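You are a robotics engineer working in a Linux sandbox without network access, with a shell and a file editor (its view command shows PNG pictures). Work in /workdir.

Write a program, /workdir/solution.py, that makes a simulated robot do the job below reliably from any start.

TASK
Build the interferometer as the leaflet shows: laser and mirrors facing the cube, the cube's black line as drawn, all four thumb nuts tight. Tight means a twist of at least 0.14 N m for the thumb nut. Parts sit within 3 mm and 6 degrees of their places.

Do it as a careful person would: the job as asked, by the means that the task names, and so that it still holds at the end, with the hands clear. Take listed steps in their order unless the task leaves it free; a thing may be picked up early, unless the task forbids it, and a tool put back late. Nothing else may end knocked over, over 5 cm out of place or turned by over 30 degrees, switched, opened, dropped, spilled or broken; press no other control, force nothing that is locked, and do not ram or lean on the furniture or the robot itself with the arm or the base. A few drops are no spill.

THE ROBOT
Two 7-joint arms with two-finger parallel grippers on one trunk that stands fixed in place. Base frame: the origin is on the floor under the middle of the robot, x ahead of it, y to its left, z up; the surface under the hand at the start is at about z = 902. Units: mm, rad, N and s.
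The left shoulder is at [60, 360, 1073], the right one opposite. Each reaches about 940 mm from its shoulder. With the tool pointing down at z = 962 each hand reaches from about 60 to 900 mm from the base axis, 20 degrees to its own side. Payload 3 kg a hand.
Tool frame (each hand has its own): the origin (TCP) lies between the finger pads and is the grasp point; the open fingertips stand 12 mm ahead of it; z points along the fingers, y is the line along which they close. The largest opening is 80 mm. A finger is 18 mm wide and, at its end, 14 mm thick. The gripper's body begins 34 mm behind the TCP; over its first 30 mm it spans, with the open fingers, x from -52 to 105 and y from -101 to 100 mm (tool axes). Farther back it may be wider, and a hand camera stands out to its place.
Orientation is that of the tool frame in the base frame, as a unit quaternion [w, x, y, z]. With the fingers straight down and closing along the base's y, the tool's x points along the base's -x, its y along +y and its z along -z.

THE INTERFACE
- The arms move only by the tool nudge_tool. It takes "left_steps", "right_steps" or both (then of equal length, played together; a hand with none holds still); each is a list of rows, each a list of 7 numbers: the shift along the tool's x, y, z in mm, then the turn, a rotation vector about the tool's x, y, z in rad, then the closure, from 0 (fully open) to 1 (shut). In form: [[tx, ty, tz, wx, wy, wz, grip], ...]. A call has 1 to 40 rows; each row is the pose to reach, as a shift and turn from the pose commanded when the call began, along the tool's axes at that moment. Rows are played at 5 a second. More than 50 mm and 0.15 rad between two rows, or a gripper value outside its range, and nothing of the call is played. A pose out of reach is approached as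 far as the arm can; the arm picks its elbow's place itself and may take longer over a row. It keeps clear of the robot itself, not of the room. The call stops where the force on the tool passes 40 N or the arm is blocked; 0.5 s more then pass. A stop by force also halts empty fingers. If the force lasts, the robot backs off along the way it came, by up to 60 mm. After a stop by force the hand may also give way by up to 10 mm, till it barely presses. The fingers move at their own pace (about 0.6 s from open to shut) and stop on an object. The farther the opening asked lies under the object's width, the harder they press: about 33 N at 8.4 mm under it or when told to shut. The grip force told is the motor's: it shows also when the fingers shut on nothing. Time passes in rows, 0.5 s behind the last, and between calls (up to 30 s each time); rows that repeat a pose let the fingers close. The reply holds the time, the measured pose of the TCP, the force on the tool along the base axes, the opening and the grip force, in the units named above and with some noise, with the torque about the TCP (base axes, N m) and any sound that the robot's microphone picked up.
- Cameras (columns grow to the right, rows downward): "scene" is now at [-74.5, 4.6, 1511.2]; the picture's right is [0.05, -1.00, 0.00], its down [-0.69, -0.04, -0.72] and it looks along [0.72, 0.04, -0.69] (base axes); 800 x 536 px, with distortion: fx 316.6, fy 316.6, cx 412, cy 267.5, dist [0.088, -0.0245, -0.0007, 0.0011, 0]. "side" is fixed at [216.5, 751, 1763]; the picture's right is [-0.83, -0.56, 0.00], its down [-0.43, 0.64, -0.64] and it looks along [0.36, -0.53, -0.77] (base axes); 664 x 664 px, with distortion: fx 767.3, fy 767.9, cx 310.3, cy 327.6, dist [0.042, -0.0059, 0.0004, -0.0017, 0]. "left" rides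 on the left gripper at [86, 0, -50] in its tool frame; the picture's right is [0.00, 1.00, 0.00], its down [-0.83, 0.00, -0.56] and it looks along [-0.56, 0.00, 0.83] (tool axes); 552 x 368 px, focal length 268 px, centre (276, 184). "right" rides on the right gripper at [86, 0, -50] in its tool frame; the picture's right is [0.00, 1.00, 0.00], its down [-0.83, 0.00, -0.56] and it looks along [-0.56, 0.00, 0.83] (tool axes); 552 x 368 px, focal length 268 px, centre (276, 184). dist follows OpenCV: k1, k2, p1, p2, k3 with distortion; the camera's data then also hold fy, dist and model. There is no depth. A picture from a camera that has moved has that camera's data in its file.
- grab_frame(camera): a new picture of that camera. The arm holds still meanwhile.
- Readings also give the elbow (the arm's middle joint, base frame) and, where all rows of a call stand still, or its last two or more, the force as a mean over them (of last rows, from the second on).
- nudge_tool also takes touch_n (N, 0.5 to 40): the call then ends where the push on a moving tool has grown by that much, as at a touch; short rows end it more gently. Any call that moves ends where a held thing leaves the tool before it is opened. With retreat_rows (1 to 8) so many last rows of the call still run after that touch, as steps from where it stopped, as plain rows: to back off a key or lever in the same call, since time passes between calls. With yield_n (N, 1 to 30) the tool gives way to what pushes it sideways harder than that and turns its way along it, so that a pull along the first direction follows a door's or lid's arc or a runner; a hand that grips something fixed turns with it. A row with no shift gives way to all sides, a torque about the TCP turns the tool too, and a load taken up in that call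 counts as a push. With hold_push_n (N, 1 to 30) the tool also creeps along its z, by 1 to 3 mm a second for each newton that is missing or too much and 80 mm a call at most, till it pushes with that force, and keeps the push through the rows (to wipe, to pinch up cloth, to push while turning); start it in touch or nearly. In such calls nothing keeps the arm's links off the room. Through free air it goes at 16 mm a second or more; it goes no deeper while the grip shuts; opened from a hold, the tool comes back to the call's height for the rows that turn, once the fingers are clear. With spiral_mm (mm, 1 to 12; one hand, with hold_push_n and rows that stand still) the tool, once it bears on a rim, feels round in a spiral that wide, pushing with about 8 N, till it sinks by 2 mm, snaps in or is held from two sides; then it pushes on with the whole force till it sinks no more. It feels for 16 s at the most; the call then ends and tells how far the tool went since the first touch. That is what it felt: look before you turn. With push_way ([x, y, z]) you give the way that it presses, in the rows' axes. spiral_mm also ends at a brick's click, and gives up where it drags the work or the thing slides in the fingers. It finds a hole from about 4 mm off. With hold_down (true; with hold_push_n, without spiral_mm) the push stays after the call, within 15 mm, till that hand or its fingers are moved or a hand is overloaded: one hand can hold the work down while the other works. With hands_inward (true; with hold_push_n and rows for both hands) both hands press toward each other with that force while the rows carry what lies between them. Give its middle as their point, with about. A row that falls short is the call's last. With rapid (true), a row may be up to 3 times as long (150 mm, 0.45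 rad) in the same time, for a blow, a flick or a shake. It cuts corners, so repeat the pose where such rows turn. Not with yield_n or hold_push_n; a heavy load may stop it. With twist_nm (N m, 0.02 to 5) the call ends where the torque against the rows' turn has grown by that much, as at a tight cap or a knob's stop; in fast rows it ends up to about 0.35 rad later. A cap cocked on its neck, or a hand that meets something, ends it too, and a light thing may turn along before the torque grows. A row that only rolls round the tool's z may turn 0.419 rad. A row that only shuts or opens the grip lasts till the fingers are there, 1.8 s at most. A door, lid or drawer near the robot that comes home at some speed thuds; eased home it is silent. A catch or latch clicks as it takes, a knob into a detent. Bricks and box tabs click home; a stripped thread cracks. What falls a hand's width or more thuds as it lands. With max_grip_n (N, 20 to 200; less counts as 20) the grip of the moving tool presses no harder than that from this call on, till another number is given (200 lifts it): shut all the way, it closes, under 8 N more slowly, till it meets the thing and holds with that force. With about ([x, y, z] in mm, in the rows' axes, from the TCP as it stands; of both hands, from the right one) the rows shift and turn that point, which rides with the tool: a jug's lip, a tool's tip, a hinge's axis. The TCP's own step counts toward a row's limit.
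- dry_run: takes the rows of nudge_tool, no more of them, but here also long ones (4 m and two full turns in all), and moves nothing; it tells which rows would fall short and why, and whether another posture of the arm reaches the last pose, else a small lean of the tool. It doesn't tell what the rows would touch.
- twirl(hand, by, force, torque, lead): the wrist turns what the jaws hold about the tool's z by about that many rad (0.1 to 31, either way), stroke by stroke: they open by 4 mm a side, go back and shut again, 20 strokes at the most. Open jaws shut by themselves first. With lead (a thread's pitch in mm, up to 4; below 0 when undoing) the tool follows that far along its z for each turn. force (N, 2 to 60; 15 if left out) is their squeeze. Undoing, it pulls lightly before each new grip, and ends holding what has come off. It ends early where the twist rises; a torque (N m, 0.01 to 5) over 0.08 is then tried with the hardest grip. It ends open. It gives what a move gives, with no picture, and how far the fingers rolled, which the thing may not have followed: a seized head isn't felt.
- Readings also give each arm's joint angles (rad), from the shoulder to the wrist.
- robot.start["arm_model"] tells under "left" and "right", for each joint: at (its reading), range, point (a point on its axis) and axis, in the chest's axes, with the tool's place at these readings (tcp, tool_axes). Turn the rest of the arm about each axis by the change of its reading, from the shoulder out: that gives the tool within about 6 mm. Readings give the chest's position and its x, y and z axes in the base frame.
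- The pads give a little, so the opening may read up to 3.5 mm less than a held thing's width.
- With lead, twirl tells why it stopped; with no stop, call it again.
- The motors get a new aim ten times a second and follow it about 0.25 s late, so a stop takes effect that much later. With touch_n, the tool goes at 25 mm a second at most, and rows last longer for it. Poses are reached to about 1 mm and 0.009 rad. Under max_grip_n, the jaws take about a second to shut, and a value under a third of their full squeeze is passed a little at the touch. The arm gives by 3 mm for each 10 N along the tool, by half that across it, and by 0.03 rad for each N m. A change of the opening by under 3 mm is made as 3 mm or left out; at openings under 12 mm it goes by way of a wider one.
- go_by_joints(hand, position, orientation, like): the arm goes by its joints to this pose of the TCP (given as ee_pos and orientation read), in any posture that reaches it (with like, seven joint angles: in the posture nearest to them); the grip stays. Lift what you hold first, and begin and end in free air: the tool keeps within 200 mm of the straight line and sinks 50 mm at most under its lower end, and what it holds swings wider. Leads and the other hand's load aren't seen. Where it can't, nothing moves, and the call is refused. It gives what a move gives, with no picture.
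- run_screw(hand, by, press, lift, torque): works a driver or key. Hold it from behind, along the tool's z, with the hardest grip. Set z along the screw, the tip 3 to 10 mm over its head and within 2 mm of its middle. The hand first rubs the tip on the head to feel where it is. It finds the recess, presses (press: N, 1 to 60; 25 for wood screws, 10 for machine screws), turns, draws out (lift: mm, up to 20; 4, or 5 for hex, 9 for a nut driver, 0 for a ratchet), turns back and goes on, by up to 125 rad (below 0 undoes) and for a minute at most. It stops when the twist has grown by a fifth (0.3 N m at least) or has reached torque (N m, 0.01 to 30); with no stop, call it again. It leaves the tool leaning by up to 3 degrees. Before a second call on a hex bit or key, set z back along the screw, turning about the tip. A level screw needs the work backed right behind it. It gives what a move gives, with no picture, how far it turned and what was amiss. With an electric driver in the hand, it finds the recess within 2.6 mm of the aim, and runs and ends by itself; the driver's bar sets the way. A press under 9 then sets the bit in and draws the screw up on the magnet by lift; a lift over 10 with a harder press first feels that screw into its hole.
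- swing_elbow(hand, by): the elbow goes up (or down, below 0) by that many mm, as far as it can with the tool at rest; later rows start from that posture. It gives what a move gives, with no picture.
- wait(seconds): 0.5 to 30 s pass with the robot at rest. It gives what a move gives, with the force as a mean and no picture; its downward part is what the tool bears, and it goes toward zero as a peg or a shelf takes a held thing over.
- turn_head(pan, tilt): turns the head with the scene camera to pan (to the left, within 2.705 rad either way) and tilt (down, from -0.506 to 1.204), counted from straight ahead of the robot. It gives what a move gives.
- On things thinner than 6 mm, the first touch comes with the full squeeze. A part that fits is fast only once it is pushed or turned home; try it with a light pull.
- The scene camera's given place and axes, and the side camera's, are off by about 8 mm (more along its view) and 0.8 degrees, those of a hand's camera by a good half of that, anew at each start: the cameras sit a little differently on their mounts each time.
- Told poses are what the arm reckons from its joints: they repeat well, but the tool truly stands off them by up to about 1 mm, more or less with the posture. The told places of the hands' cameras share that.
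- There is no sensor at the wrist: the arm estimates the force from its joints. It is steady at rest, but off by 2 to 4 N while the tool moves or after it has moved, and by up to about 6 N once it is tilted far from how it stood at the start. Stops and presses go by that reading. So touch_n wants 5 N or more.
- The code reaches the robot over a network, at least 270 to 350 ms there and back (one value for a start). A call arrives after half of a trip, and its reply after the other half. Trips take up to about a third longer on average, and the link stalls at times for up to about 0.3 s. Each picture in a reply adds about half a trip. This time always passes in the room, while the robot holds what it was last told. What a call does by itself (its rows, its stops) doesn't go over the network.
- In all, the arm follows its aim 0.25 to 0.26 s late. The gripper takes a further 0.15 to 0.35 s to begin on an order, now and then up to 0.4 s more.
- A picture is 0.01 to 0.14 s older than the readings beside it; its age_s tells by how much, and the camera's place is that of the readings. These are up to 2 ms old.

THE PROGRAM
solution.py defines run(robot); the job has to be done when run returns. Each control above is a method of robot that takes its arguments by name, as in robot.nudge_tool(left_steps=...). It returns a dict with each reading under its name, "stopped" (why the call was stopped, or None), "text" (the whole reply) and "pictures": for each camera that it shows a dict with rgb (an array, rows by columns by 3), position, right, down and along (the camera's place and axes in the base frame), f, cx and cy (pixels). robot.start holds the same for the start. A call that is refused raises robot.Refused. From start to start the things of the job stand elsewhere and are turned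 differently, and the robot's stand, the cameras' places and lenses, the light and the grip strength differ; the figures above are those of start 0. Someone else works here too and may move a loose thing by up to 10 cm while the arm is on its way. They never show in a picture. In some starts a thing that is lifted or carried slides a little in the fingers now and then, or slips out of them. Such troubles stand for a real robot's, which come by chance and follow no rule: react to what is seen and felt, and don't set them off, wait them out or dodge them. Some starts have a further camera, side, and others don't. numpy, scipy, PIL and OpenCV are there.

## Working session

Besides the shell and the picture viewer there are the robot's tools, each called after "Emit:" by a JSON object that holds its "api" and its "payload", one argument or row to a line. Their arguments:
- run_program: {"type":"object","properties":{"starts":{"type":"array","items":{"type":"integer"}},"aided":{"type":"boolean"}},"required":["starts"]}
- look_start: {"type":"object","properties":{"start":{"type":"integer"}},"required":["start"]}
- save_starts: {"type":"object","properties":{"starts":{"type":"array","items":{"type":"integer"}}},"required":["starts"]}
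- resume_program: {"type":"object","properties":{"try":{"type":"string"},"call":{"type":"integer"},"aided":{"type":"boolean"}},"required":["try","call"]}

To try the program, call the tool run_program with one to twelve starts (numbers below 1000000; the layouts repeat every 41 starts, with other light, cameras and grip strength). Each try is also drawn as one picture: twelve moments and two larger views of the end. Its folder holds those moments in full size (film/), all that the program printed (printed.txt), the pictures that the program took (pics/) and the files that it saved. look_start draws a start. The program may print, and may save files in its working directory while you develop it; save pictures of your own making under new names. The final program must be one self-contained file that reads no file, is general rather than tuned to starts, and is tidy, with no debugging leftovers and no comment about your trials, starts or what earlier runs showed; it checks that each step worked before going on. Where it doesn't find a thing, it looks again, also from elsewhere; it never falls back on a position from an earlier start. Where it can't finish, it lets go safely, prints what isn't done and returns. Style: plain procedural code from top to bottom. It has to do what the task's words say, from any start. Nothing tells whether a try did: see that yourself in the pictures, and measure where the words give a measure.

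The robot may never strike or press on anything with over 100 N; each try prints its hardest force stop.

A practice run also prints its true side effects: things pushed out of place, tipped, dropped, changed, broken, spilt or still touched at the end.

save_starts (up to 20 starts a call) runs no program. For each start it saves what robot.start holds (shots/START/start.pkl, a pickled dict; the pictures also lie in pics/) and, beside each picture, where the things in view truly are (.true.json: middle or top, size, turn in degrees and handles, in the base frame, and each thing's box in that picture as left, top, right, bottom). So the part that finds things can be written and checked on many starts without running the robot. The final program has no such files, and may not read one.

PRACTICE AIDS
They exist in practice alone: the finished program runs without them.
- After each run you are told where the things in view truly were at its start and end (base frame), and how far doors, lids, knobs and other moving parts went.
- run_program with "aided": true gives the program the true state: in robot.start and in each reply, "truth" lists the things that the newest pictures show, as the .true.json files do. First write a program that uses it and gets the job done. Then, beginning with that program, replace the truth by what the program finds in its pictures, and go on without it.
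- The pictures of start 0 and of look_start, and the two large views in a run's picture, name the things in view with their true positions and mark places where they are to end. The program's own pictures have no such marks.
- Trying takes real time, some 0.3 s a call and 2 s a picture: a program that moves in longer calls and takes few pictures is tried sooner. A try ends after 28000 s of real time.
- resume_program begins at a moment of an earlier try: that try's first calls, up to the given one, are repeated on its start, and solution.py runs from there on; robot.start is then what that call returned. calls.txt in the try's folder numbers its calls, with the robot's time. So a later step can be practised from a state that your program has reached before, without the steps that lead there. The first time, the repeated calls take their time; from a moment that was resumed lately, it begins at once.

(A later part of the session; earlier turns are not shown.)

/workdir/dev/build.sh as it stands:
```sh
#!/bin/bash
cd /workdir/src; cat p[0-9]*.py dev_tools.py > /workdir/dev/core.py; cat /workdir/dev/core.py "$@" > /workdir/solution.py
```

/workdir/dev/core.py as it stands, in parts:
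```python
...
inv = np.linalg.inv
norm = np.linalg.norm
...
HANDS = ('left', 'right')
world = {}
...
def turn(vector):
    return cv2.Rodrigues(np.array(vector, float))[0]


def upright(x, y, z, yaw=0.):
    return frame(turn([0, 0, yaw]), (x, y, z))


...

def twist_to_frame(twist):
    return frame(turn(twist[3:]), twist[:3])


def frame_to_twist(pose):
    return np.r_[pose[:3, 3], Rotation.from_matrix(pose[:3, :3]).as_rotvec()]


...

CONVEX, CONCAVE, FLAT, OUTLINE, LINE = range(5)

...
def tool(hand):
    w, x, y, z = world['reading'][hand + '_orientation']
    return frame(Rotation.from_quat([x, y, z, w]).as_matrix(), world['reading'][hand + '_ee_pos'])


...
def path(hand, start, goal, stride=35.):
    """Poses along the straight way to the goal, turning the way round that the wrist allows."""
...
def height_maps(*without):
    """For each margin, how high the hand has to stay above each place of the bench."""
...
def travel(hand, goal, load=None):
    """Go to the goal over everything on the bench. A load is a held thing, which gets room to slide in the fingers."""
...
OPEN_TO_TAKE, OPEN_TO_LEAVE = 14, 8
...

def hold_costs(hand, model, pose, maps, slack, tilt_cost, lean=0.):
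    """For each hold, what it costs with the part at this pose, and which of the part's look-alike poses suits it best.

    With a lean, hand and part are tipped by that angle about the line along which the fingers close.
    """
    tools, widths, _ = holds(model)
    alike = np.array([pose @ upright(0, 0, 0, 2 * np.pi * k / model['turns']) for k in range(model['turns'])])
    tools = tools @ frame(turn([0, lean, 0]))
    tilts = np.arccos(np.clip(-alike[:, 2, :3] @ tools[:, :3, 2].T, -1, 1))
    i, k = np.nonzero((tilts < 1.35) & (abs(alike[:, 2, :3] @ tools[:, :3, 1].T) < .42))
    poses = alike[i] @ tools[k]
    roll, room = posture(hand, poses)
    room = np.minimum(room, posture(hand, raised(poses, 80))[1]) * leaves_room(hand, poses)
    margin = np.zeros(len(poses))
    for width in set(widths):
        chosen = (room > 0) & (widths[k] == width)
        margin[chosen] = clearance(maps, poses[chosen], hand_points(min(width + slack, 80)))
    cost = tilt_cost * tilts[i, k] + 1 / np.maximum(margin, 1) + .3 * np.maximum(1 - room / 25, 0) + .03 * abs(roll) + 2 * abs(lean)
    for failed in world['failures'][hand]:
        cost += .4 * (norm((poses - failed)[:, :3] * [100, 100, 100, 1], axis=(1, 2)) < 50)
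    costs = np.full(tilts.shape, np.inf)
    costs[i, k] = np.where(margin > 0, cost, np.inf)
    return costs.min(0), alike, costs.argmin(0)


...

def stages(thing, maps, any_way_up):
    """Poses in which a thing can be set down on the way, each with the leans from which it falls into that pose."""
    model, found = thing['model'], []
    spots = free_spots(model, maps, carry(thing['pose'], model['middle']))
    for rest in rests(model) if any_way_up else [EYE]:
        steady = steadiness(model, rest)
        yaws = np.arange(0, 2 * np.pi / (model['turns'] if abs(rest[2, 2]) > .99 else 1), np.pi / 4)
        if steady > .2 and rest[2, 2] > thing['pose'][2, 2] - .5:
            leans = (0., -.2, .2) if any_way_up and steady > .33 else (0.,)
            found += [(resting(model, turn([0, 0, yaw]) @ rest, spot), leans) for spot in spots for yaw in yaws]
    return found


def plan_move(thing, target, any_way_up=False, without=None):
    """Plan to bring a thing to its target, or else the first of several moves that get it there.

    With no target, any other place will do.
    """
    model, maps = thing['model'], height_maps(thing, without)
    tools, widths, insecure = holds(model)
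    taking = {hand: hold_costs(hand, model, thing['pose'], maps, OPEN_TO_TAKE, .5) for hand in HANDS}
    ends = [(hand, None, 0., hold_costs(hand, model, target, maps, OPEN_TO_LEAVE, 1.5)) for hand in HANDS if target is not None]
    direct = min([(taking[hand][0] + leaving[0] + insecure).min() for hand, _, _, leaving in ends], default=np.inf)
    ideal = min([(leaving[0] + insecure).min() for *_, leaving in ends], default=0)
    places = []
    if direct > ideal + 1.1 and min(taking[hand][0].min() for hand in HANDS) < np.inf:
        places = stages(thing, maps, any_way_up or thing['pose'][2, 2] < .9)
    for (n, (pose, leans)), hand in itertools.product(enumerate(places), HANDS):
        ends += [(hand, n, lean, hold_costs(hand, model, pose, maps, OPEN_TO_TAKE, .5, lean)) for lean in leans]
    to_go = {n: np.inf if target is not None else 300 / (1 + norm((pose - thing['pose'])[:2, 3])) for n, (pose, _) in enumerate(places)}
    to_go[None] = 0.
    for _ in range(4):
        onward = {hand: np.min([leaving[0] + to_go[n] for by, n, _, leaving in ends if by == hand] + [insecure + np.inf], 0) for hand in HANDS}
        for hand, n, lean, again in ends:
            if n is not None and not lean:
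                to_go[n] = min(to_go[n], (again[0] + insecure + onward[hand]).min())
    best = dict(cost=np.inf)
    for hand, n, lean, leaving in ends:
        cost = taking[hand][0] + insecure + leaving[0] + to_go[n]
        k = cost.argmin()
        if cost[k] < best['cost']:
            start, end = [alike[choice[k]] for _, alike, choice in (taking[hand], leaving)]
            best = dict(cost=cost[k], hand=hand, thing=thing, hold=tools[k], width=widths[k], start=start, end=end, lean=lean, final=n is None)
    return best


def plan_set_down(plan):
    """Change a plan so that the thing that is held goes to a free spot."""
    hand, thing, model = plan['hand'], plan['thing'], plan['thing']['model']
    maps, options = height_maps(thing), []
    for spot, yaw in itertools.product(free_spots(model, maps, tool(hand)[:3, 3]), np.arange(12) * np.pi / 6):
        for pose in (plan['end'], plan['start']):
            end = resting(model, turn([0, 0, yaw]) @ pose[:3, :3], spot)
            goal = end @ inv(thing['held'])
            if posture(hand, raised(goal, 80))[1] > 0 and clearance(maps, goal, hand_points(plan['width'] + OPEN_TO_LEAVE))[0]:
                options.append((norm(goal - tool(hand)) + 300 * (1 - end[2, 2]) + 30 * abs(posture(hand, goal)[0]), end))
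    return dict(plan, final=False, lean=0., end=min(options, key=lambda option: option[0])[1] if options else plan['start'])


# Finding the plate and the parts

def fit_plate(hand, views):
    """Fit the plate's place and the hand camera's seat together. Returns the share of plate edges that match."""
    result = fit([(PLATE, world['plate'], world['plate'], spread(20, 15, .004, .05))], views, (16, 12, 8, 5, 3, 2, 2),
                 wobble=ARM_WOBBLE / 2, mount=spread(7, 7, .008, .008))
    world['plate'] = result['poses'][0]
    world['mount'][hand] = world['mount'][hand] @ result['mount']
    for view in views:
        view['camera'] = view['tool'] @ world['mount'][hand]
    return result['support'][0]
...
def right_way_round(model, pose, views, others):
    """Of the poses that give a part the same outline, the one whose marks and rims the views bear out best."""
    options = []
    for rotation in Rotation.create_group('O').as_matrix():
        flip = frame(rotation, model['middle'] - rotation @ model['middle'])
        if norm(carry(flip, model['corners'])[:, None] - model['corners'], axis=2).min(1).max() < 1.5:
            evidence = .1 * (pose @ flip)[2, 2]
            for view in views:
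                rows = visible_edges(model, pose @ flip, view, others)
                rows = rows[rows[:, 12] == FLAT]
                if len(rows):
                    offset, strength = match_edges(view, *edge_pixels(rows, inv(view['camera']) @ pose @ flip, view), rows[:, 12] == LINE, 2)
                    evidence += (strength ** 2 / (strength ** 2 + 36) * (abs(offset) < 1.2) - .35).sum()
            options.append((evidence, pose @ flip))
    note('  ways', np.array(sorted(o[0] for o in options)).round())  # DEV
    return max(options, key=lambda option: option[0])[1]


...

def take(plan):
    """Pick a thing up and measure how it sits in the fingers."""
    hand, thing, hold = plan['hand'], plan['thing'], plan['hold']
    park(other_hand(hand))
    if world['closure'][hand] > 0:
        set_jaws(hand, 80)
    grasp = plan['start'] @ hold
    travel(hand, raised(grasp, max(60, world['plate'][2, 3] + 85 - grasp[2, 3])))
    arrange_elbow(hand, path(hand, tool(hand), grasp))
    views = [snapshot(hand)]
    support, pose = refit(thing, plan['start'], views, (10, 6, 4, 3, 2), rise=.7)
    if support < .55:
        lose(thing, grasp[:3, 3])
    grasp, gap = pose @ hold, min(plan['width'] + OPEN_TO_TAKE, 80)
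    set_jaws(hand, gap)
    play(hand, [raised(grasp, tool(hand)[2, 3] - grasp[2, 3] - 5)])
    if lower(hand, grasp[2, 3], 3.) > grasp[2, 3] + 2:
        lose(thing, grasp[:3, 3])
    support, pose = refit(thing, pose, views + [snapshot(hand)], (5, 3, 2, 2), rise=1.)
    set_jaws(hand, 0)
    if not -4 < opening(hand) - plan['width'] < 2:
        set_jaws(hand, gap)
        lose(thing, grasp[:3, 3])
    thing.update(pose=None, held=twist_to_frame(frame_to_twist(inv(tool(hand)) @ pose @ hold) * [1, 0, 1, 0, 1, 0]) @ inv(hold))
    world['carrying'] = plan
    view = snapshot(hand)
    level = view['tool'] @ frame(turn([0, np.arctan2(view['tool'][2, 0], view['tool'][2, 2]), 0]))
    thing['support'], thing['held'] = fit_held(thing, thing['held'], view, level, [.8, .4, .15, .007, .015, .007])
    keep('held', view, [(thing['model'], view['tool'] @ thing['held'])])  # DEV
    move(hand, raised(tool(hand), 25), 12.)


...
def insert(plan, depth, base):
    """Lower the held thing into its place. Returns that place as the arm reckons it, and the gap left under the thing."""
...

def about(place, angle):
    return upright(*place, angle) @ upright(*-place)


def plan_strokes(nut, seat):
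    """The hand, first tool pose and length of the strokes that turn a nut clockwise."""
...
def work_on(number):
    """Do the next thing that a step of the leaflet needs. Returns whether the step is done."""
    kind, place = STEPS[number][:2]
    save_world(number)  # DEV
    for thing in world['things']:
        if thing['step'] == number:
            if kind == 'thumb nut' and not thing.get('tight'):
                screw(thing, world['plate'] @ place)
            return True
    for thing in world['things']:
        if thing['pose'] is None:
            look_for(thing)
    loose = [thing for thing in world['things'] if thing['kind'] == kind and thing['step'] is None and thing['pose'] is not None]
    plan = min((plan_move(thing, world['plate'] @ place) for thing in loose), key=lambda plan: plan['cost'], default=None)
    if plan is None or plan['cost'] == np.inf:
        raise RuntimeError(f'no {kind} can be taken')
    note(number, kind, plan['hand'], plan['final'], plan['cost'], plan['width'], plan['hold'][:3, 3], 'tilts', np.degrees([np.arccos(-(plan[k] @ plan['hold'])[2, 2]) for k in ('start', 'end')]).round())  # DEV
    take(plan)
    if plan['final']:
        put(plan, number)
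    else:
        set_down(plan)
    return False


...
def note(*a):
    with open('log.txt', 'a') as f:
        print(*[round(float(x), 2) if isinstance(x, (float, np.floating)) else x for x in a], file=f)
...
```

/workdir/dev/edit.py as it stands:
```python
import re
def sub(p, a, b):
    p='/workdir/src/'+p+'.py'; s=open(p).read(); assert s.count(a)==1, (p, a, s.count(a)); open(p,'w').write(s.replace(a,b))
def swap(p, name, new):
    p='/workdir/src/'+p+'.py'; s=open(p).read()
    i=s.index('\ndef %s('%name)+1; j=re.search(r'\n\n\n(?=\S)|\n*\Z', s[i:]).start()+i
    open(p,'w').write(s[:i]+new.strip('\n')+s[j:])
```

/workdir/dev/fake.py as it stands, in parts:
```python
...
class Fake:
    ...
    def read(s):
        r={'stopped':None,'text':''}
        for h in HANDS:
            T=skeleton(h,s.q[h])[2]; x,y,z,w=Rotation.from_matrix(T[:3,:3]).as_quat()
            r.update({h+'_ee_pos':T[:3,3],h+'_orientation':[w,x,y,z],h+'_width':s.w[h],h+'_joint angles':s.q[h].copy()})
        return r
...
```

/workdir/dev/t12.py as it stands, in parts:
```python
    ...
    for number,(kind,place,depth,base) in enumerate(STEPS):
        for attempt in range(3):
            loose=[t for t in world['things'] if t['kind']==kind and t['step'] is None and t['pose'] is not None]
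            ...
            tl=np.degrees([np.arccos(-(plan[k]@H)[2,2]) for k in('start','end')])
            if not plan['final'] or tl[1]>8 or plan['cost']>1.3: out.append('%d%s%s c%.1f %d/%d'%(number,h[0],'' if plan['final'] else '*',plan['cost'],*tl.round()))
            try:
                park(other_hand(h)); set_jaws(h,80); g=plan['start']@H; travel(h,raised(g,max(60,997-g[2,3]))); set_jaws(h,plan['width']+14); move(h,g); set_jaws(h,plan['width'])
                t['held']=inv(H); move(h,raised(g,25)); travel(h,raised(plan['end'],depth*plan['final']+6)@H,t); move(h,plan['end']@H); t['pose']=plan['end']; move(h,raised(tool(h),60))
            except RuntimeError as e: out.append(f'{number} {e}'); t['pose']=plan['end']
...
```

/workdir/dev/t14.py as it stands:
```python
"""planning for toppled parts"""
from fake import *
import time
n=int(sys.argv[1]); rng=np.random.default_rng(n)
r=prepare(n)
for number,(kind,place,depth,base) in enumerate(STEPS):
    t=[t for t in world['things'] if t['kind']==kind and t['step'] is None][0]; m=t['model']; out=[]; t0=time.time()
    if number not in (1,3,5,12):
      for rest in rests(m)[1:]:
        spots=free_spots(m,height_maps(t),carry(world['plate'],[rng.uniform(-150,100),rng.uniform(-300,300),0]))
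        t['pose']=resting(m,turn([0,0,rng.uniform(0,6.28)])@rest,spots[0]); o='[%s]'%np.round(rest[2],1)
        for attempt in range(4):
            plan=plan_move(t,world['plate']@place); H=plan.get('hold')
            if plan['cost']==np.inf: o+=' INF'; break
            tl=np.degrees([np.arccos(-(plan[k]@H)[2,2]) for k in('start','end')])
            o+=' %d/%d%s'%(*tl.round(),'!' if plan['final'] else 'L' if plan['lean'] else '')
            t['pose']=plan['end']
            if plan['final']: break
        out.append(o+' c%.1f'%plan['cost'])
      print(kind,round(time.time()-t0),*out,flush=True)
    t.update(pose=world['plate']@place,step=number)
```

```bash
cd /workdir; cat > /tmp/e3.py <<'EOF'
import sys,re; sys.path.insert(0,'/workdir/dev')
from edit import *
sub('p6', "def hold_costs(hand, model, pose, maps, slack, tilt_cost, lean=0.):", "def hold_costs(hand, model, pose, maps, slack, tilt_cost, lean=0., skew=0.):")
sub('p6', "    With a lean, hand and part are tipped by that angle about the line along which the fingers close.\n",
"    With a lean, hand and part are tipped by that angle about the line along which the fingers close. With a skew,\n    the hand is turned by that angle about the vertical, and the part follows as the fingers close.\n")
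sub('p6', "    poses = alike[i] @ tools[k]\n", "    poses = alike[i] @ tools[k]\n    poses[:, :3, :3] = turn([0, 0, skew]) @ poses[:, :3, :3]\n")
sub('p6', "def plan_move(thing, target, any_way_up=False, without=None):", "def plan_move(thing, target, skew=0.):")
sub('p6', "height_maps(thing, without)\n    tools, widths", "height_maps(thing)\n    tools, widths")
sub('p6', "thing['pose'], maps, OPEN_TO_TAKE, .5) for hand in HANDS}", "thing['pose'], maps, OPEN_TO_TAKE, .5, skew=skew) for hand in HANDS}")
sub('p6', "stages(thing, maps, any_way_up or thing['pose'][2, 2] < .9)", "stages(thing, maps)")
sub('p6', "def stages(thing, maps, any_way_up):", "def stages(thing, maps):")
sub('p6', "    model, found = thing['model'], []\n", "    model, any_way_up, found = thing['model'], thing['pose'][2, 2] < .9, []\n")
sub('p6', "            best = dict(cost=cost[k], hand=hand, thing=thing, hold=tools[k], width=widths[k], start=start, end=end, lean=lean, final=n is None)\n    return best\n",
'''            best = dict(cost=cost[k], hand=hand, thing=thing, hold=tools[k], width=widths[k], start=start, end=end,
                        lean=lean, skew=skew, final=n is None)
    return best


def plan_step(kind, target):
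    """The next move towards having a part of this kind at the target. If need be, a part in the way is moved first."""
    loose = [thing for thing in world['things'] if thing['step'] is None and thing['pose'] is not None]
    wanted = [thing for thing in loose if thing['kind'] == kind]
    standing = [thing for thing in wanted if thing['pose'][2, 2] > .9]
    for things, skews in ((standing, [0.]), (wanted, [0.]), (wanted, [-.2, .2]), (wanted, [-.4, .4])):
        plans = [plan_move(thing, target, skew) for thing in things for skew in skews]
        if min([plan['cost'] for plan in plans], default=np.inf) < np.inf:
            return min(plans, key=lambda plan: plan['cost'])
    options = []
    for thing, other in itertools.product(wanted, loose):
        distance = norm((thing['pose'] - other['pose'])[:2, 3])
        if 0 < distance < 190:
            maps = height_maps(thing, other)
            freed = min(hold_costs(hand, thing['model'], thing['pose'], maps, OPEN_TO_TAKE, .5)[0].min() for hand in HANDS)
            options.append((min(freed, 9) + distance / 100, other))
    for _, other in sorted(options, key=lambda option: option[0]):
        plan = plan_move(other, None)
        if plan['cost'] < np.inf:
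            return plan
    raise RuntimeError(f'no {kind} can be taken')
''')
sub('p8', """    loose = [thing for thing in world['things'] if thing['kind'] == kind and thing['step'] is None and thing['pose'] is not None]
    plan = min((plan_move(thing, world['plate'] @ place) for thing in loose), key=lambda plan: plan['cost'], default=None)
    if plan is None or plan['cost'] == np.inf:
        raise RuntimeError(f'no {kind} can be taken')
    note(number, kind,""", """    plan = world['plan'] = plan_step(kind, world['plate'] @ place)
    note(number, plan['thing']['kind'],""")
sub('p8', ".round())  # DEV\n    take(plan)", ".round(), plan['lean'] or '', plan['skew'] or '')  # DEV\n    take(plan)")
sub('p8', """    grasp = plan['start'] @ hold
    travel(""", """    grasp = grasp_pose(plan, plan['start'])
    travel(""")
sub('p8', "    grasp, gap = pose @ hold, min(", "    grasp, gap = grasp_pose(plan, pose), min(")
sub('p8', "def take(plan):", '''def grasp_pose(plan, pose):
    grasp = pose @ plan['hold']
    return about(grasp[:3, 3], plan['skew']) @ grasp


def take(plan):''')
sub('p8', "frame_to_twist(inv(tool(hand)) @ pose @ hold)", "frame_to_twist(inv(tool(hand)) @ grasp_pose(plan, pose))")
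sub('p8', '''def about(place, angle):
    return upright(*place, angle) @ upright(*-place)


''', '')
sub('p1', "def twist_to_frame(", '''def about(place, angle):
    return upright(*place, angle) @ upright(*-place)


def twist_to_frame(''')
EOF
python /tmp/e3.py; dev/build.sh; cd dev; python - <<'EOF'
s=open('t12.py').read()
i=s.index("            loose=["); j=s.index("            tl=")
s=s[:i]+"""            try: plan=plan_step(kind,world['plate']@place)
            except RuntimeError:
                out.append(f'{number} INF'); t=[t for t in world['things'] if t['kind']==kind and t['step'] is None][0]; t.update(pose=world['plate']@place,step=number); break
            h,t,H=plan['hand'],plan['thing'],plan['hold']
            if t['kind']!=kind or plan['skew']: out.append((t['kind'],plan['skew']))
"""+s[j:]
s=s.replace("g=plan['start']@H;","g=grasp_pose(plan,plan['start']);").replace("if not plan['final'] or tl[1]>8 or plan['cost']>1.3:","if not plan['final'] or (number!=6 and tl[1]>18):").replace("range(3)","range(4)")
open('t12.py','w').write(s)
s=open('t14.py').read()
s=s.replace("if number not in (1,3,5,12):","if str(number) in sys.argv[2:]:").replace("            plan=plan_move(t,world['plate']@place); H=plan.get('hold')\n            if plan['cost']==np.inf: o+=' INF'; break\n","""            for u in world['things']:
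                if u is not t and u['kind']==kind: u['kind']='x'
            try: plan=plan_step(kind,world['plate']@place); H=plan['hold']
            except RuntimeError: o+=' INF'; plan=dict(cost=0); break
            finally:
                for u in world['things']:
                    if u['kind']=='x': u['kind']=kind
            if plan['thing'] is not t or plan['skew']: o+=' (%s %s)'%(plan['thing']['kind'],plan['skew'])
""").replace("t['pose']=plan['end']","plan['thing']['pose']=plan['end']").replace("range(4)","range(5)").replace("+' c%.1f'%plan['cost']","")
open('t14.py','w').write(s)
EOF
cd /tmp/w; export OMP_NUM_THREADS=1; (python /workdir/dev/t12.py 4 14 $(seq 8 13) $(seq 15 29) > a.txt 2>&1 &) ; (python /workdir/dev/t14.py 1 0 2 7 8 9 10 11 13 14 15 > b.txt 2>&1 &); sleep 575; cat a.txt b.txt
```

```text
4 (635, -87) 87s calls 238 joints 0+3 bad 0 [('splitter cube', 0.2), '7l* c1.8 45/45']
14 (685, -87) 65s calls 246 joints 2+2 bad 0 [('lens cell', 0.0), '12r* c1.0 0/0', '12r* c2.9 45/45']
8 (635, -37) 60s calls 224 joints 0+0 bad 0 ['8l c2.0 23/23']
9 (585, -37) 57s calls 227 joints 0+8 bad 0 []
10 (585, -37) 61s calls 235 joints 0+2 bad 0 ['6l* c2.9 22/22']
11 (585, 13) 60s calls 223 joints 0+2 bad 0 ['12r c1.7 23/22']
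12 (585, -137) 57s calls 236 joints 27+33 bad 0 ['10l* c1.3 30/30']
13 (585, 63) 65s calls 240 joints 12+36 bad 0 ['6l* c2.3 0/0']
15 (585, -37) 50s calls 227 joints 0+3 bad 0 []
```

```bash
ps aux | grep python | head; cat /tmp/w/a.txt | tail -40; echo ----; cat /tmp/w/b.txt | tail -40; wc -l /workdir/src/*.py
```

```text
agent     4287  0.0  0.0   4320  2652 ?        S    09:57   0:00 grep python
4 (635, -87) 87s calls 238 joints 0+3 bad 0 [('splitter cube', 0.2), '7l* c1.8 45/45']
14 (685, -87) 65s calls 246 joints 2+2 bad 0 [('lens cell', 0.0), '12r* c1.0 0/0', '12r* c2.9 45/45']
8 (635, -37) 60s calls 224 joints 0+0 bad 0 ['8l c2.0 23/23']
9 (585, -37) 57s calls 227 joints 0+8 bad 0 []
10 (585, -37) 61s calls 235 joints 0+2 bad 0 ['6l* c2.9 22/22']
11 (585, 13) 60s calls 223 joints 0+2 bad 0 ['12r c1.7 23/22']
12 (585, -137) 57s calls 236 joints 27+33 bad 0 ['10l* c1.3 30/30']
13 (585, 63) 65s calls 240 joints 12+36 bad 0 ['6l* c2.3 0/0']
15 (585, -37) 50s calls 227 joints 0+3 bad 0 []
----
cell mount 606 [[-0.5 -0.1 -0.9]] (lens holder 0.0) 0/0 (laser riser 0.0) 0/0 INF [[-0.1  1.   0. ]] 4/4 60/30! [[1. 0. 0.]] 0/0 68/23 0/0! [[-0.1 -1.   0. ]] 38/52 0/0!
   23 /workdir/src/dev_tools.py
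  179 /workdir/src/p1.py
  116 /workdir/src/p2.py
  179 /workdir/src/p3.py
  198 /workdir/src/p4.py
  185 /workdir/src/p5.py
  176 /workdir/src/p6.py
  265 /workdir/src/p7.py
  393 /workdir/src/p8.py
   25 /workdir/src/tail_collect.py
   47 /workdir/src/tail_exp.py
 1786 total
```

```bash
cd /workdir; cat src/p1.py src/p2.py
```

```text
"""Build a Michelson interferometer on its base plate with two arms and their hand cameras.

Every part has a small solid model. Fitting the models' edges to pictures calibrates the cameras, finds the parts,
measures how a part sits in the fingers and checks each finished step. Units: mm, rad, N.
"""
import itertools

import cv2
import numpy as np
from scipy.spatial import ConvexHull
from scipy.spatial.transform import Rotation

inv = np.linalg.inv
norm = np.linalg.norm
EYE = np.eye(3)
UP = EYE[2]
HANDS = ('left', 'right')
world = {}


# Frames

def frame(rotation=EYE, origin=(0, 0, 0)):
    out = np.eye(4)
    out[:3, :3] = rotation
    out[:3, 3] = origin
    return out


def turn(vector):
    return cv2.Rodrigues(np.array(vector, float))[0]


def upright(x, y, z, yaw=0.):
    return frame(turn([0, 0, yaw]), (x, y, z))


def raised(pose, height):
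    return upright(0, 0, height) @ pose


def about(place, angle):
    return upright(*place, angle) @ upright(*-place)


def twist_to_frame(twist):
    return frame(turn(twist[3:]), twist[:3])


def frame_to_twist(pose):
    return np.r_[pose[:3, 3], Rotation.from_matrix(pose[:3, :3]).as_rotvec()]


def carry(pose, points):
    return np.asarray(points, float) @ pose[:3, :3].T + pose[:3, 3]


def yaw_of(pose):
    return np.arctan2(pose[1, 0] - pose[0, 1], pose[0, 0] + pose[1, 1])


def wrap(angle, period=2 * np.pi):
    return (angle + period / 2) % period - period / 2


def unit(vectors):
    return vectors / np.maximum(norm(vectors, axis=-1, keepdims=True), 1e-9)


def dot(a, b):
    return (a * b).sum(-1, keepdims=True)


def swing(start, end):
    """The smallest rotation vector that takes one direction into another."""
    axis = np.cross(start, end)
    return (unit(axis) if norm(axis) > 1e-6 else EYE[0]) * np.arctan2(norm(axis), np.dot(start, end))


def grid(*axes):
    return np.stack(np.meshgrid(*axes, indexing='ij'), -1).astype(float)


# Solid models

def mirrored(box, axes):
    """A box (x0, x1, y0, y1, z0, z1) together with its mirror images along the given axes."""
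    boxes = [list(box)]
    for axis in axes:
        boxes += [b[:2 * axis] + [-b[2 * axis + 1], -b[2 * axis]] + b[2 * axis + 2:] for b in boxes]
    return boxes


def inside(model, points, margin=0.):
    boxes = model['boxes']
    hit = ((points[:, None] > boxes[:, :, 0] - margin) & (points[:, None] < boxes[:, :, 1] + margin)).all(2).any(1)
    for axis, centre, radius, low, high in model['rods']:
        across = norm(np.delete(points, axis, 1) - centre, axis=1)
        hit |= (across < radius + margin) & (points[:, axis] > low - margin) & (points[:, axis] < high + margin)
    return hit


def circle(axis, centre, radius, level, count):
    """Points, tangents and outward directions round a circle."""
    angles = (np.arange(count) + .5) * 2 * np.pi / count
    first, second = np.delete(EYE, axis, 0)
    radial = np.outer(np.cos(angles), first) + np.outer(np.sin(angles), second)
    middle = np.insert(np.array(centre, float), axis, level)
    return middle + radius * radial, np.cross(EYE[axis], radial), radial


CONVEX, CONCAVE, FLAT, OUTLINE, LINE = range(5)


def make_model(boxes=(), rods=(), holes=(), marks=(), spacing=2., **more):
    """A body made of boxes and rods, with samples of its edges, hole rims and printed marks.

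    A rod is (axis, centre, radius, low, high), a hole (axis, centre, radius, level, side) and a mark
    (start, end, face normal, type). An edge sample holds place, direction, the normals of two faces and its type.
    """
    model = dict(boxes=np.array(boxes, float).reshape(-1, 3, 2), rods=list(rods), **more)
    rows = []
    for box, axis, i, j in itertools.product(model['boxes'], range(3), (0, 1), (0, 1)):
        a, b = [k for k in range(3) if k != axis]
        count = max(1, round((box[axis, 1] - box[axis, 0]) / spacing))
        points = np.empty((count, 3))
        points[:, axis] = box[axis, 0] + (np.arange(count) + .5) / count * (box[axis, 1] - box[axis, 0])
        points[:, a], points[:, b] = box[a, i], box[b, j]
        n1, n2 = EYE[a] * (2 * i - 1), EYE[b] * (2 * j - 1)
        beside1, beside2, across = [inside(model, points + .2 * way) for way in (n1 - n2, n2 - n1, n1 + n2)]
        for keep, m1, m2, sort in ((~beside1 & ~beside2 & ~across, n1, n2, CONVEX),
                                   (beside1 & ~beside2 & across, -n1, n2, CONCAVE),
                                   (~beside1 & beside2 & across, n1, -n2, CONCAVE)):
            rows += [np.r_[point, EYE[axis], m1, m2, sort] for point in points[keep]]
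    model['pieces'] = [grid(*box).reshape(-1, 3) for box in model['boxes']]
    for axis, centre, radius, low, high in model['rods']:
        model['pieces'].append(np.vstack([circle(axis, centre, radius, level, 24)[0] for level in (low, high)]))
        for level, side in ((low, -1), (high, 1)):
            for point, way, out in zip(*circle(axis, centre, radius, level, max(10, round(8 * radius / spacing)))):
                if not inside(model, (point + .2 * (out + side * EYE[axis]))[None])[0]:
                    rows.append(np.r_[point, way, out, side * EYE[axis], CONVEX])
    for axis, centre, radius, level, side in holes:
        for point, way, _ in zip(*circle(axis, centre, radius, level, max(14, round(8 * radius / spacing)))):
            rows.append(np.r_[point, way, side * EYE[axis], side * EYE[axis], FLAT])
    for start, end, normal, sort in marks:
        along = np.subtract(end, start)
        count = max(1, round(norm(along) / spacing))
        rows += [np.r_[start + along * (k + .5) / count, unit(along), normal, normal, sort] for k in range(count)]
    model['edges'] = np.array(rows).reshape(-1, 13)
    model['corners'] = np.vstack(model['pieces'])
    model['middle'] = (model['corners'].min(0) + model['corners'].max(0)) / 2
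    model['radius'] = norm(model['corners'] - model['middle'], axis=1).max()
    return model


def centre_of_mass(model):
    if 'centre of mass' not in model:
        cells = grid(*np.linspace(model['corners'].min(0), model['corners'].max(0), 25).T).reshape(-1, 3)
        model['centre of mass'] = cells[inside(model, cells)].mean(0)
    return model['centre of mass']


def blocked(model, points, eye):
    """Which of the points the model hides from the eye (all in the model's frame)."""
    rays = eye - points
    rays = np.where(abs(rays) < 1e-9, 1e-9, rays)
    spans = (model['boxes'][None] - points[:, None, :, None]) / rays[:, None, :, None]
    enter, leave = spans.min(3).max(2), spans.max(3).min(2)
    hit = ((enter < leave) & (leave > 0) & (enter < 1)).any(1)
    for axis, centre, radius, low, high in model['rods']:
        offset, way = np.delete(points, axis, 1) - centre, np.delete(rays, axis, 1)
        a, b = (way ** 2).sum(1), (offset * way).sum(1)
        root = np.sqrt(np.maximum(b * b - a * ((offset ** 2).sum(1) - radius ** 2), 0))
        ends = (np.array([low, high]) - points[:, axis, None]) / rays[:, axis, None]
        enter, leave = np.maximum((-b - root) / a, ends.min(1)), np.minimum((-b + root) / a, ends.max(1))
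        hit |= (enter < leave) & (leave > 0) & (enter < 1)
    return hit


# The kit. Each part's origin is the middle of its underside. 'turns' is its symmetry about z. A 'marked' part has
# faces that differ only in their marks. A grip is a closing axis and the box that can be pinched along it.

def through(places, top, radius=3.5):
    return [(2, place, radius, level, side) for place in places for level, side in ((0, -1), (top, 1))]


def make_cell(colour, turns, optic_sides):
    body = (-4.5, 4.5, -20, 20, 0, 54)
    return make_model([body], holes=[(0, (0, 20), 13.5, 4.5 * side, side) for side in optic_sides],
                      colour=colour, turns=turns, marked=True, grips=[(0, body[:4] + (38, 54)), (0, body[:4] + (0, 4)), (1, body)])


CUBE = (-12.7, 12.7, -12.7, 12.7, 0, 25.4)
TRIANGLE = [(14, -8.3, 28), (14, 8.3, 28), (28.4, 0, 28)]
MODELS = {
    'cell mount': make_model(
        [(-20, 37.4, -19.8, 19.8, 0, 10), (-37.5, -20, -23.8, 23.8, 0, 19.7), (-23.9, -20, -20.6, 20.6, 19.7, 45)]
        + mirrored((-37.5, -20, 20.6, 23.8, 19.7, 45), [1]) + mirrored((-37.5, -34, 15.4, 20.6, 19.7, 45), [1]),
        [(0, (-13.9, 37), 4.8, -20, -11), (0, (13.8, 25), 4.8, -20, -11)], through([(-4.4, 0), (23.6, 0)], 10),
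        colour='black', turns=1, meets=(23.6, 0, 0),
        grips=[(1, (-37.5, -20, -24, 24, 0, 45)), (1, (-5, 37, -20, 20, 0, 10)), (0, (-37.7, -19.7, -24, 24, 10, 45)),
               (2, (-5, 37, -20, 20, 0, 10))]),
    'lens holder': make_model(
        [(-11.8, 11.8, -23.85, 23.85, 0, 20)] + mirrored((-8.85, 8.85, 20.6, 23.85, 20, 45), [1])
        + mirrored((5.1, 8.85, 15.3, 20.6, 20, 45), [0, 1]), holes=through([(0, -14), (0, 14)], 20),
        colour='black', turns=2,
        grips=[(1, (-9, 9, -24, 24, 0, 45)), (0, (-12, 12, -24, 24, 0, 20)), (0, (-9, 9, -24, 24, 30, 45))]),
    'prism table': make_model(
        [(-16.4, 16.4, -27, 27, 0, 27.3)] + mirrored((13.5, 16.3, -16.3, 16.3, 27.3, 32), [0])
        + mirrored((-13.5, 13.5, 13.5, 16.3, 27.3, 32), [1]), holes=through([(0, -21), (0, 21)], 27.3),
        colour='brass', turns=2, grips=[(0, (-16.5, 16.5, -27, 27, 0, 32)), (1, (-16.5, 16.5, -27, 27, 0, 27))]),
    'splitter cube': make_model(
        [CUBE], marks=[((-11 + side, -11 - side, 25.4), (11 + side, 11 - side, 25.4), UP, FLAT) for side in (-1.05, 1.05)],
        colour='white', turns=2, marked=True, grips=[(axis, CUBE) for axis in range(3)]),
    'viewing screen': make_model(
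        [(-40, 40, -12, 12, 0, 11.5), (-26, 26, -2, 2, 11.5, 68)], holes=through([(-32.5, 0), (32.5, 0)], 11.5),
        colour='white', turns=2,
        grips=[(1, (-26, 26, -2, 2, 25, 68)), (0, (-26, 26, -2, 2, 20, 68)), (1, (-40, 40, -12, 12, 0, 11.5))]),
    'laser riser': make_model(
        [(-35.9, 35.9, -29.5, 29.5, 0, 26.1)] + mirrored((33, 35.9, -17.5, 17.5, 26.1, 31), [0])
        + mirrored((14.3, 33, 14.75, 17.5, 26.1, 31), [0, 1]), holes=through([(0, -23.5), (0, 23.5)], 26.1),
        colour='slate', turns=2, grips=[(1, (-36, 36, -29.5, 29.5, 0, 26)), (0, (-36, 36, -29.5, 29.5, 0, 26))]),
    'laser head': make_model(
        [(-31.8, 31.8, -13.7, 13.7, 0, 28)], [(0, (0, 14), 6.8, 31.8, 39.5)],
        marks=[(TRIANGLE[k - 1], TRIANGLE[k], UP, FLAT) for k in range(3)], colour='green', turns=1, marked=True,
        grips=[(1, (-32, 32, -14, 14, 0, 28)), (2, (-32, 32, -14, 14, 0, 28)), (0, (-31.8, 39.5, -6, 6, 8, 20))]),
    'clamp bridge': make_model(
        [(-8.8, 8.8, -30.9, 30.9, 28.5, 36)] + mirrored((-8.8, 8.8, 15.8, 30.9, 0, 28.5), [1]),
        holes=through([(0, -23.5), (0, 23.5)], 36), colour='orange', turns=2,
        grips=[(1, (-9, 9, -31, 31, 0, 36)), (0, (-9, 9, -31, 31, 0, 36))]),
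    'thumb nut': make_model(
        rods=[(2, (0, 0), 6.5, 0, 9), (2, (0, 0), 10.6, 9, 21)], holes=through([(0, 0)], 21, 3), spacing=1.5,
        colour='brass', turns=24, thread=6, grips=[(1, (-5, 5, -11, 11, 9, 21))]),
    'mirror cell': make_cell('red', 1, [-1]),
    'lens cell': make_cell('blue', 2, [-1, 1]),
}
RACK_SLOTS, RACK_FLOOR = (-55, 0, 55), 4
RACK = make_model([(-80, 80, -30, 30, 0, 20)], spacing=4.)
FULL_RACK = make_model([(-80, 80, -30, 30, 0, 20)] + [(x - 4.5, x + 4.5, -20, 20, 20, 58) for x in RACK_SLOTS], spacing=3.)

# Colours as ranges of log(brightness / table's brightness), log(red / green) and log(green / blue).
COLOURS = {
    'red': [(-9, 9), (.62, 9), (-.2, .42)], 'orange': [(-9, 9), (.42, .85), (.45, 9)], 'brass': [(-9, 9), (.05, .4), (.4, 9)],
    'green': [(-9, 9), (-9, -.3), (.1, 9)], 'blue': [(-9, 9), (-9, -.15), (-9, -.22)], 'black': [(-9, 0), (-.25, .3), (-.25, .35)],
    'slate': [(.2, 1.6), (-.2, -.01), (-.15, .08)], 'white': [(.4, 9), (-.3, .15), (-.1, .28)],
}

# The bench in the plate's frame, whose origin is the red cross on its top face.
PLATE_AREA = (-100, 150, -150, 200)
MAT_AREAS = [(-125, 175, 220, 475), (-125, 175, -425, -170)]
WORK_AREA = (-380, 425, -531, 582)
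POSTS, POST_RADIUS = [(-378, 610), (-378, -560)], 17
FURNITURE = [((-999, 999, 593, 999), 30), ((-999, 999, -999, -543), 30), ((440, 999, 360, 560), 200)] + [
    ((x - POST_RADIUS, x + POST_RADIUS, y - POST_RADIUS, y + POST_RADIUS), 999) for x, y in POSTS]
TABLE_LEVEL, MAT_LEVEL = -12., -10.
PINS = [(21, 0), (-21, 0), (14, 65), (-14, 65), (-73, 32.5), (-73, -32.5), (99.4, 0), (0, -99.4)]
STUDS = [((127.4, 0), 25), ((0, -127.4), 25), ((23.5, 147), 78), ((-23.5, 147), 78)]
PLATE_CORNERS = [(-99.5, -149.5, 0), (149.7, -149.5, 0), (149.7, 199.7, 0), (-99.5, 199.7, 0)]
PLATE = make_model(
    rods=[(2, pin, 3, 0, 8) for pin in PINS] + [(2, stud, 2.8, 0, top) for stud, top in STUDS], spacing=4.,
    marks=[(PLATE_CORNERS[k - 1], PLATE_CORNERS[k], turn([0, 0, k * np.pi / 2]) @ [1, 0, .2], FLAT) for k in range(4)]
    + [((-70, 0, 0), (73, 0, 0), UP, LINE), ((0, -73, 0), (0, 105, 0), UP, LINE)])
PLATE['edges'] = PLATE['edges'][PLATE['edges'][:, 12] != CONVEX]
PLATE['pieces'] = [piece + 2 * UP for piece in PLATE['pieces']]  # pins and studs end in tapered tips
PLATE_BODY = make_model([PLATE_AREA + (TABLE_LEVEL, -.5)], spacing=100.)

# The leaflet leans back from its lower edge and stands on a sheet. It is looked for behind the plate.
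LEAFLET_AREA = (-1, 205, -213, 213)
LEAFLET_LEAN = frame(turn([0, .525, 0]))
LEAFLET = make_model([(.5, 3, -210, 210, 0, 300)], spacing=6.)
LEAFLET['edges'] = LEAFLET['edges'][LEAFLET['edges'][:, 0] == .5]
BEHIND_PLATE = upright(184, 25, TABLE_LEVEL)

# The leaflet's steps: the part, its place, how far it is lowered from its first touch, and the step that it sits in.
QUARTER = np.pi / 2
STEPS = [
    ('cell mount', upright(103.8, 0, 0), 27, None),
    ('cell mount', upright(0, -103.8, 0, -QUARTER), 27, None),
    ('thumb nut', upright(127.4, 0, 10), 17, None),
    ('thumb nut', upright(0, -127.4, 10), 17, None),
    ('mirror cell', upright(74.9, 0, 20), 25, 0),
    ('mirror cell', upright(0, -74.9, 20, -QUARTER), 25, 1),
    ('prism table', upright(0, 0, 0, QUARTER), 10, None),
    ('splitter cube', upright(0, 0, 27.3, QUARTER), 5, 6),
    ('laser riser', upright(0, 147, 0, QUARTER), 80, None),
    ('laser head', upright(0, 147, 26.1, -QUARTER), 5, 8),
    ('clamp bridge', upright(0, 147, 26.1, QUARTER), 54, None),
    ('thumb nut', upright(23.5, 147, 62.1), 18, None),
    ('thumb nut', upright(-23.5, 147, 62.1), 18, None),
    ('lens holder', upright(0, 65, 0, QUARTER), 10, None),
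    ('lens cell', upright(0, 65, 20, QUARTER), 25, 13),
    ('viewing screen', upright(-73, 0, 0, QUARTER), 10, None),
]
```

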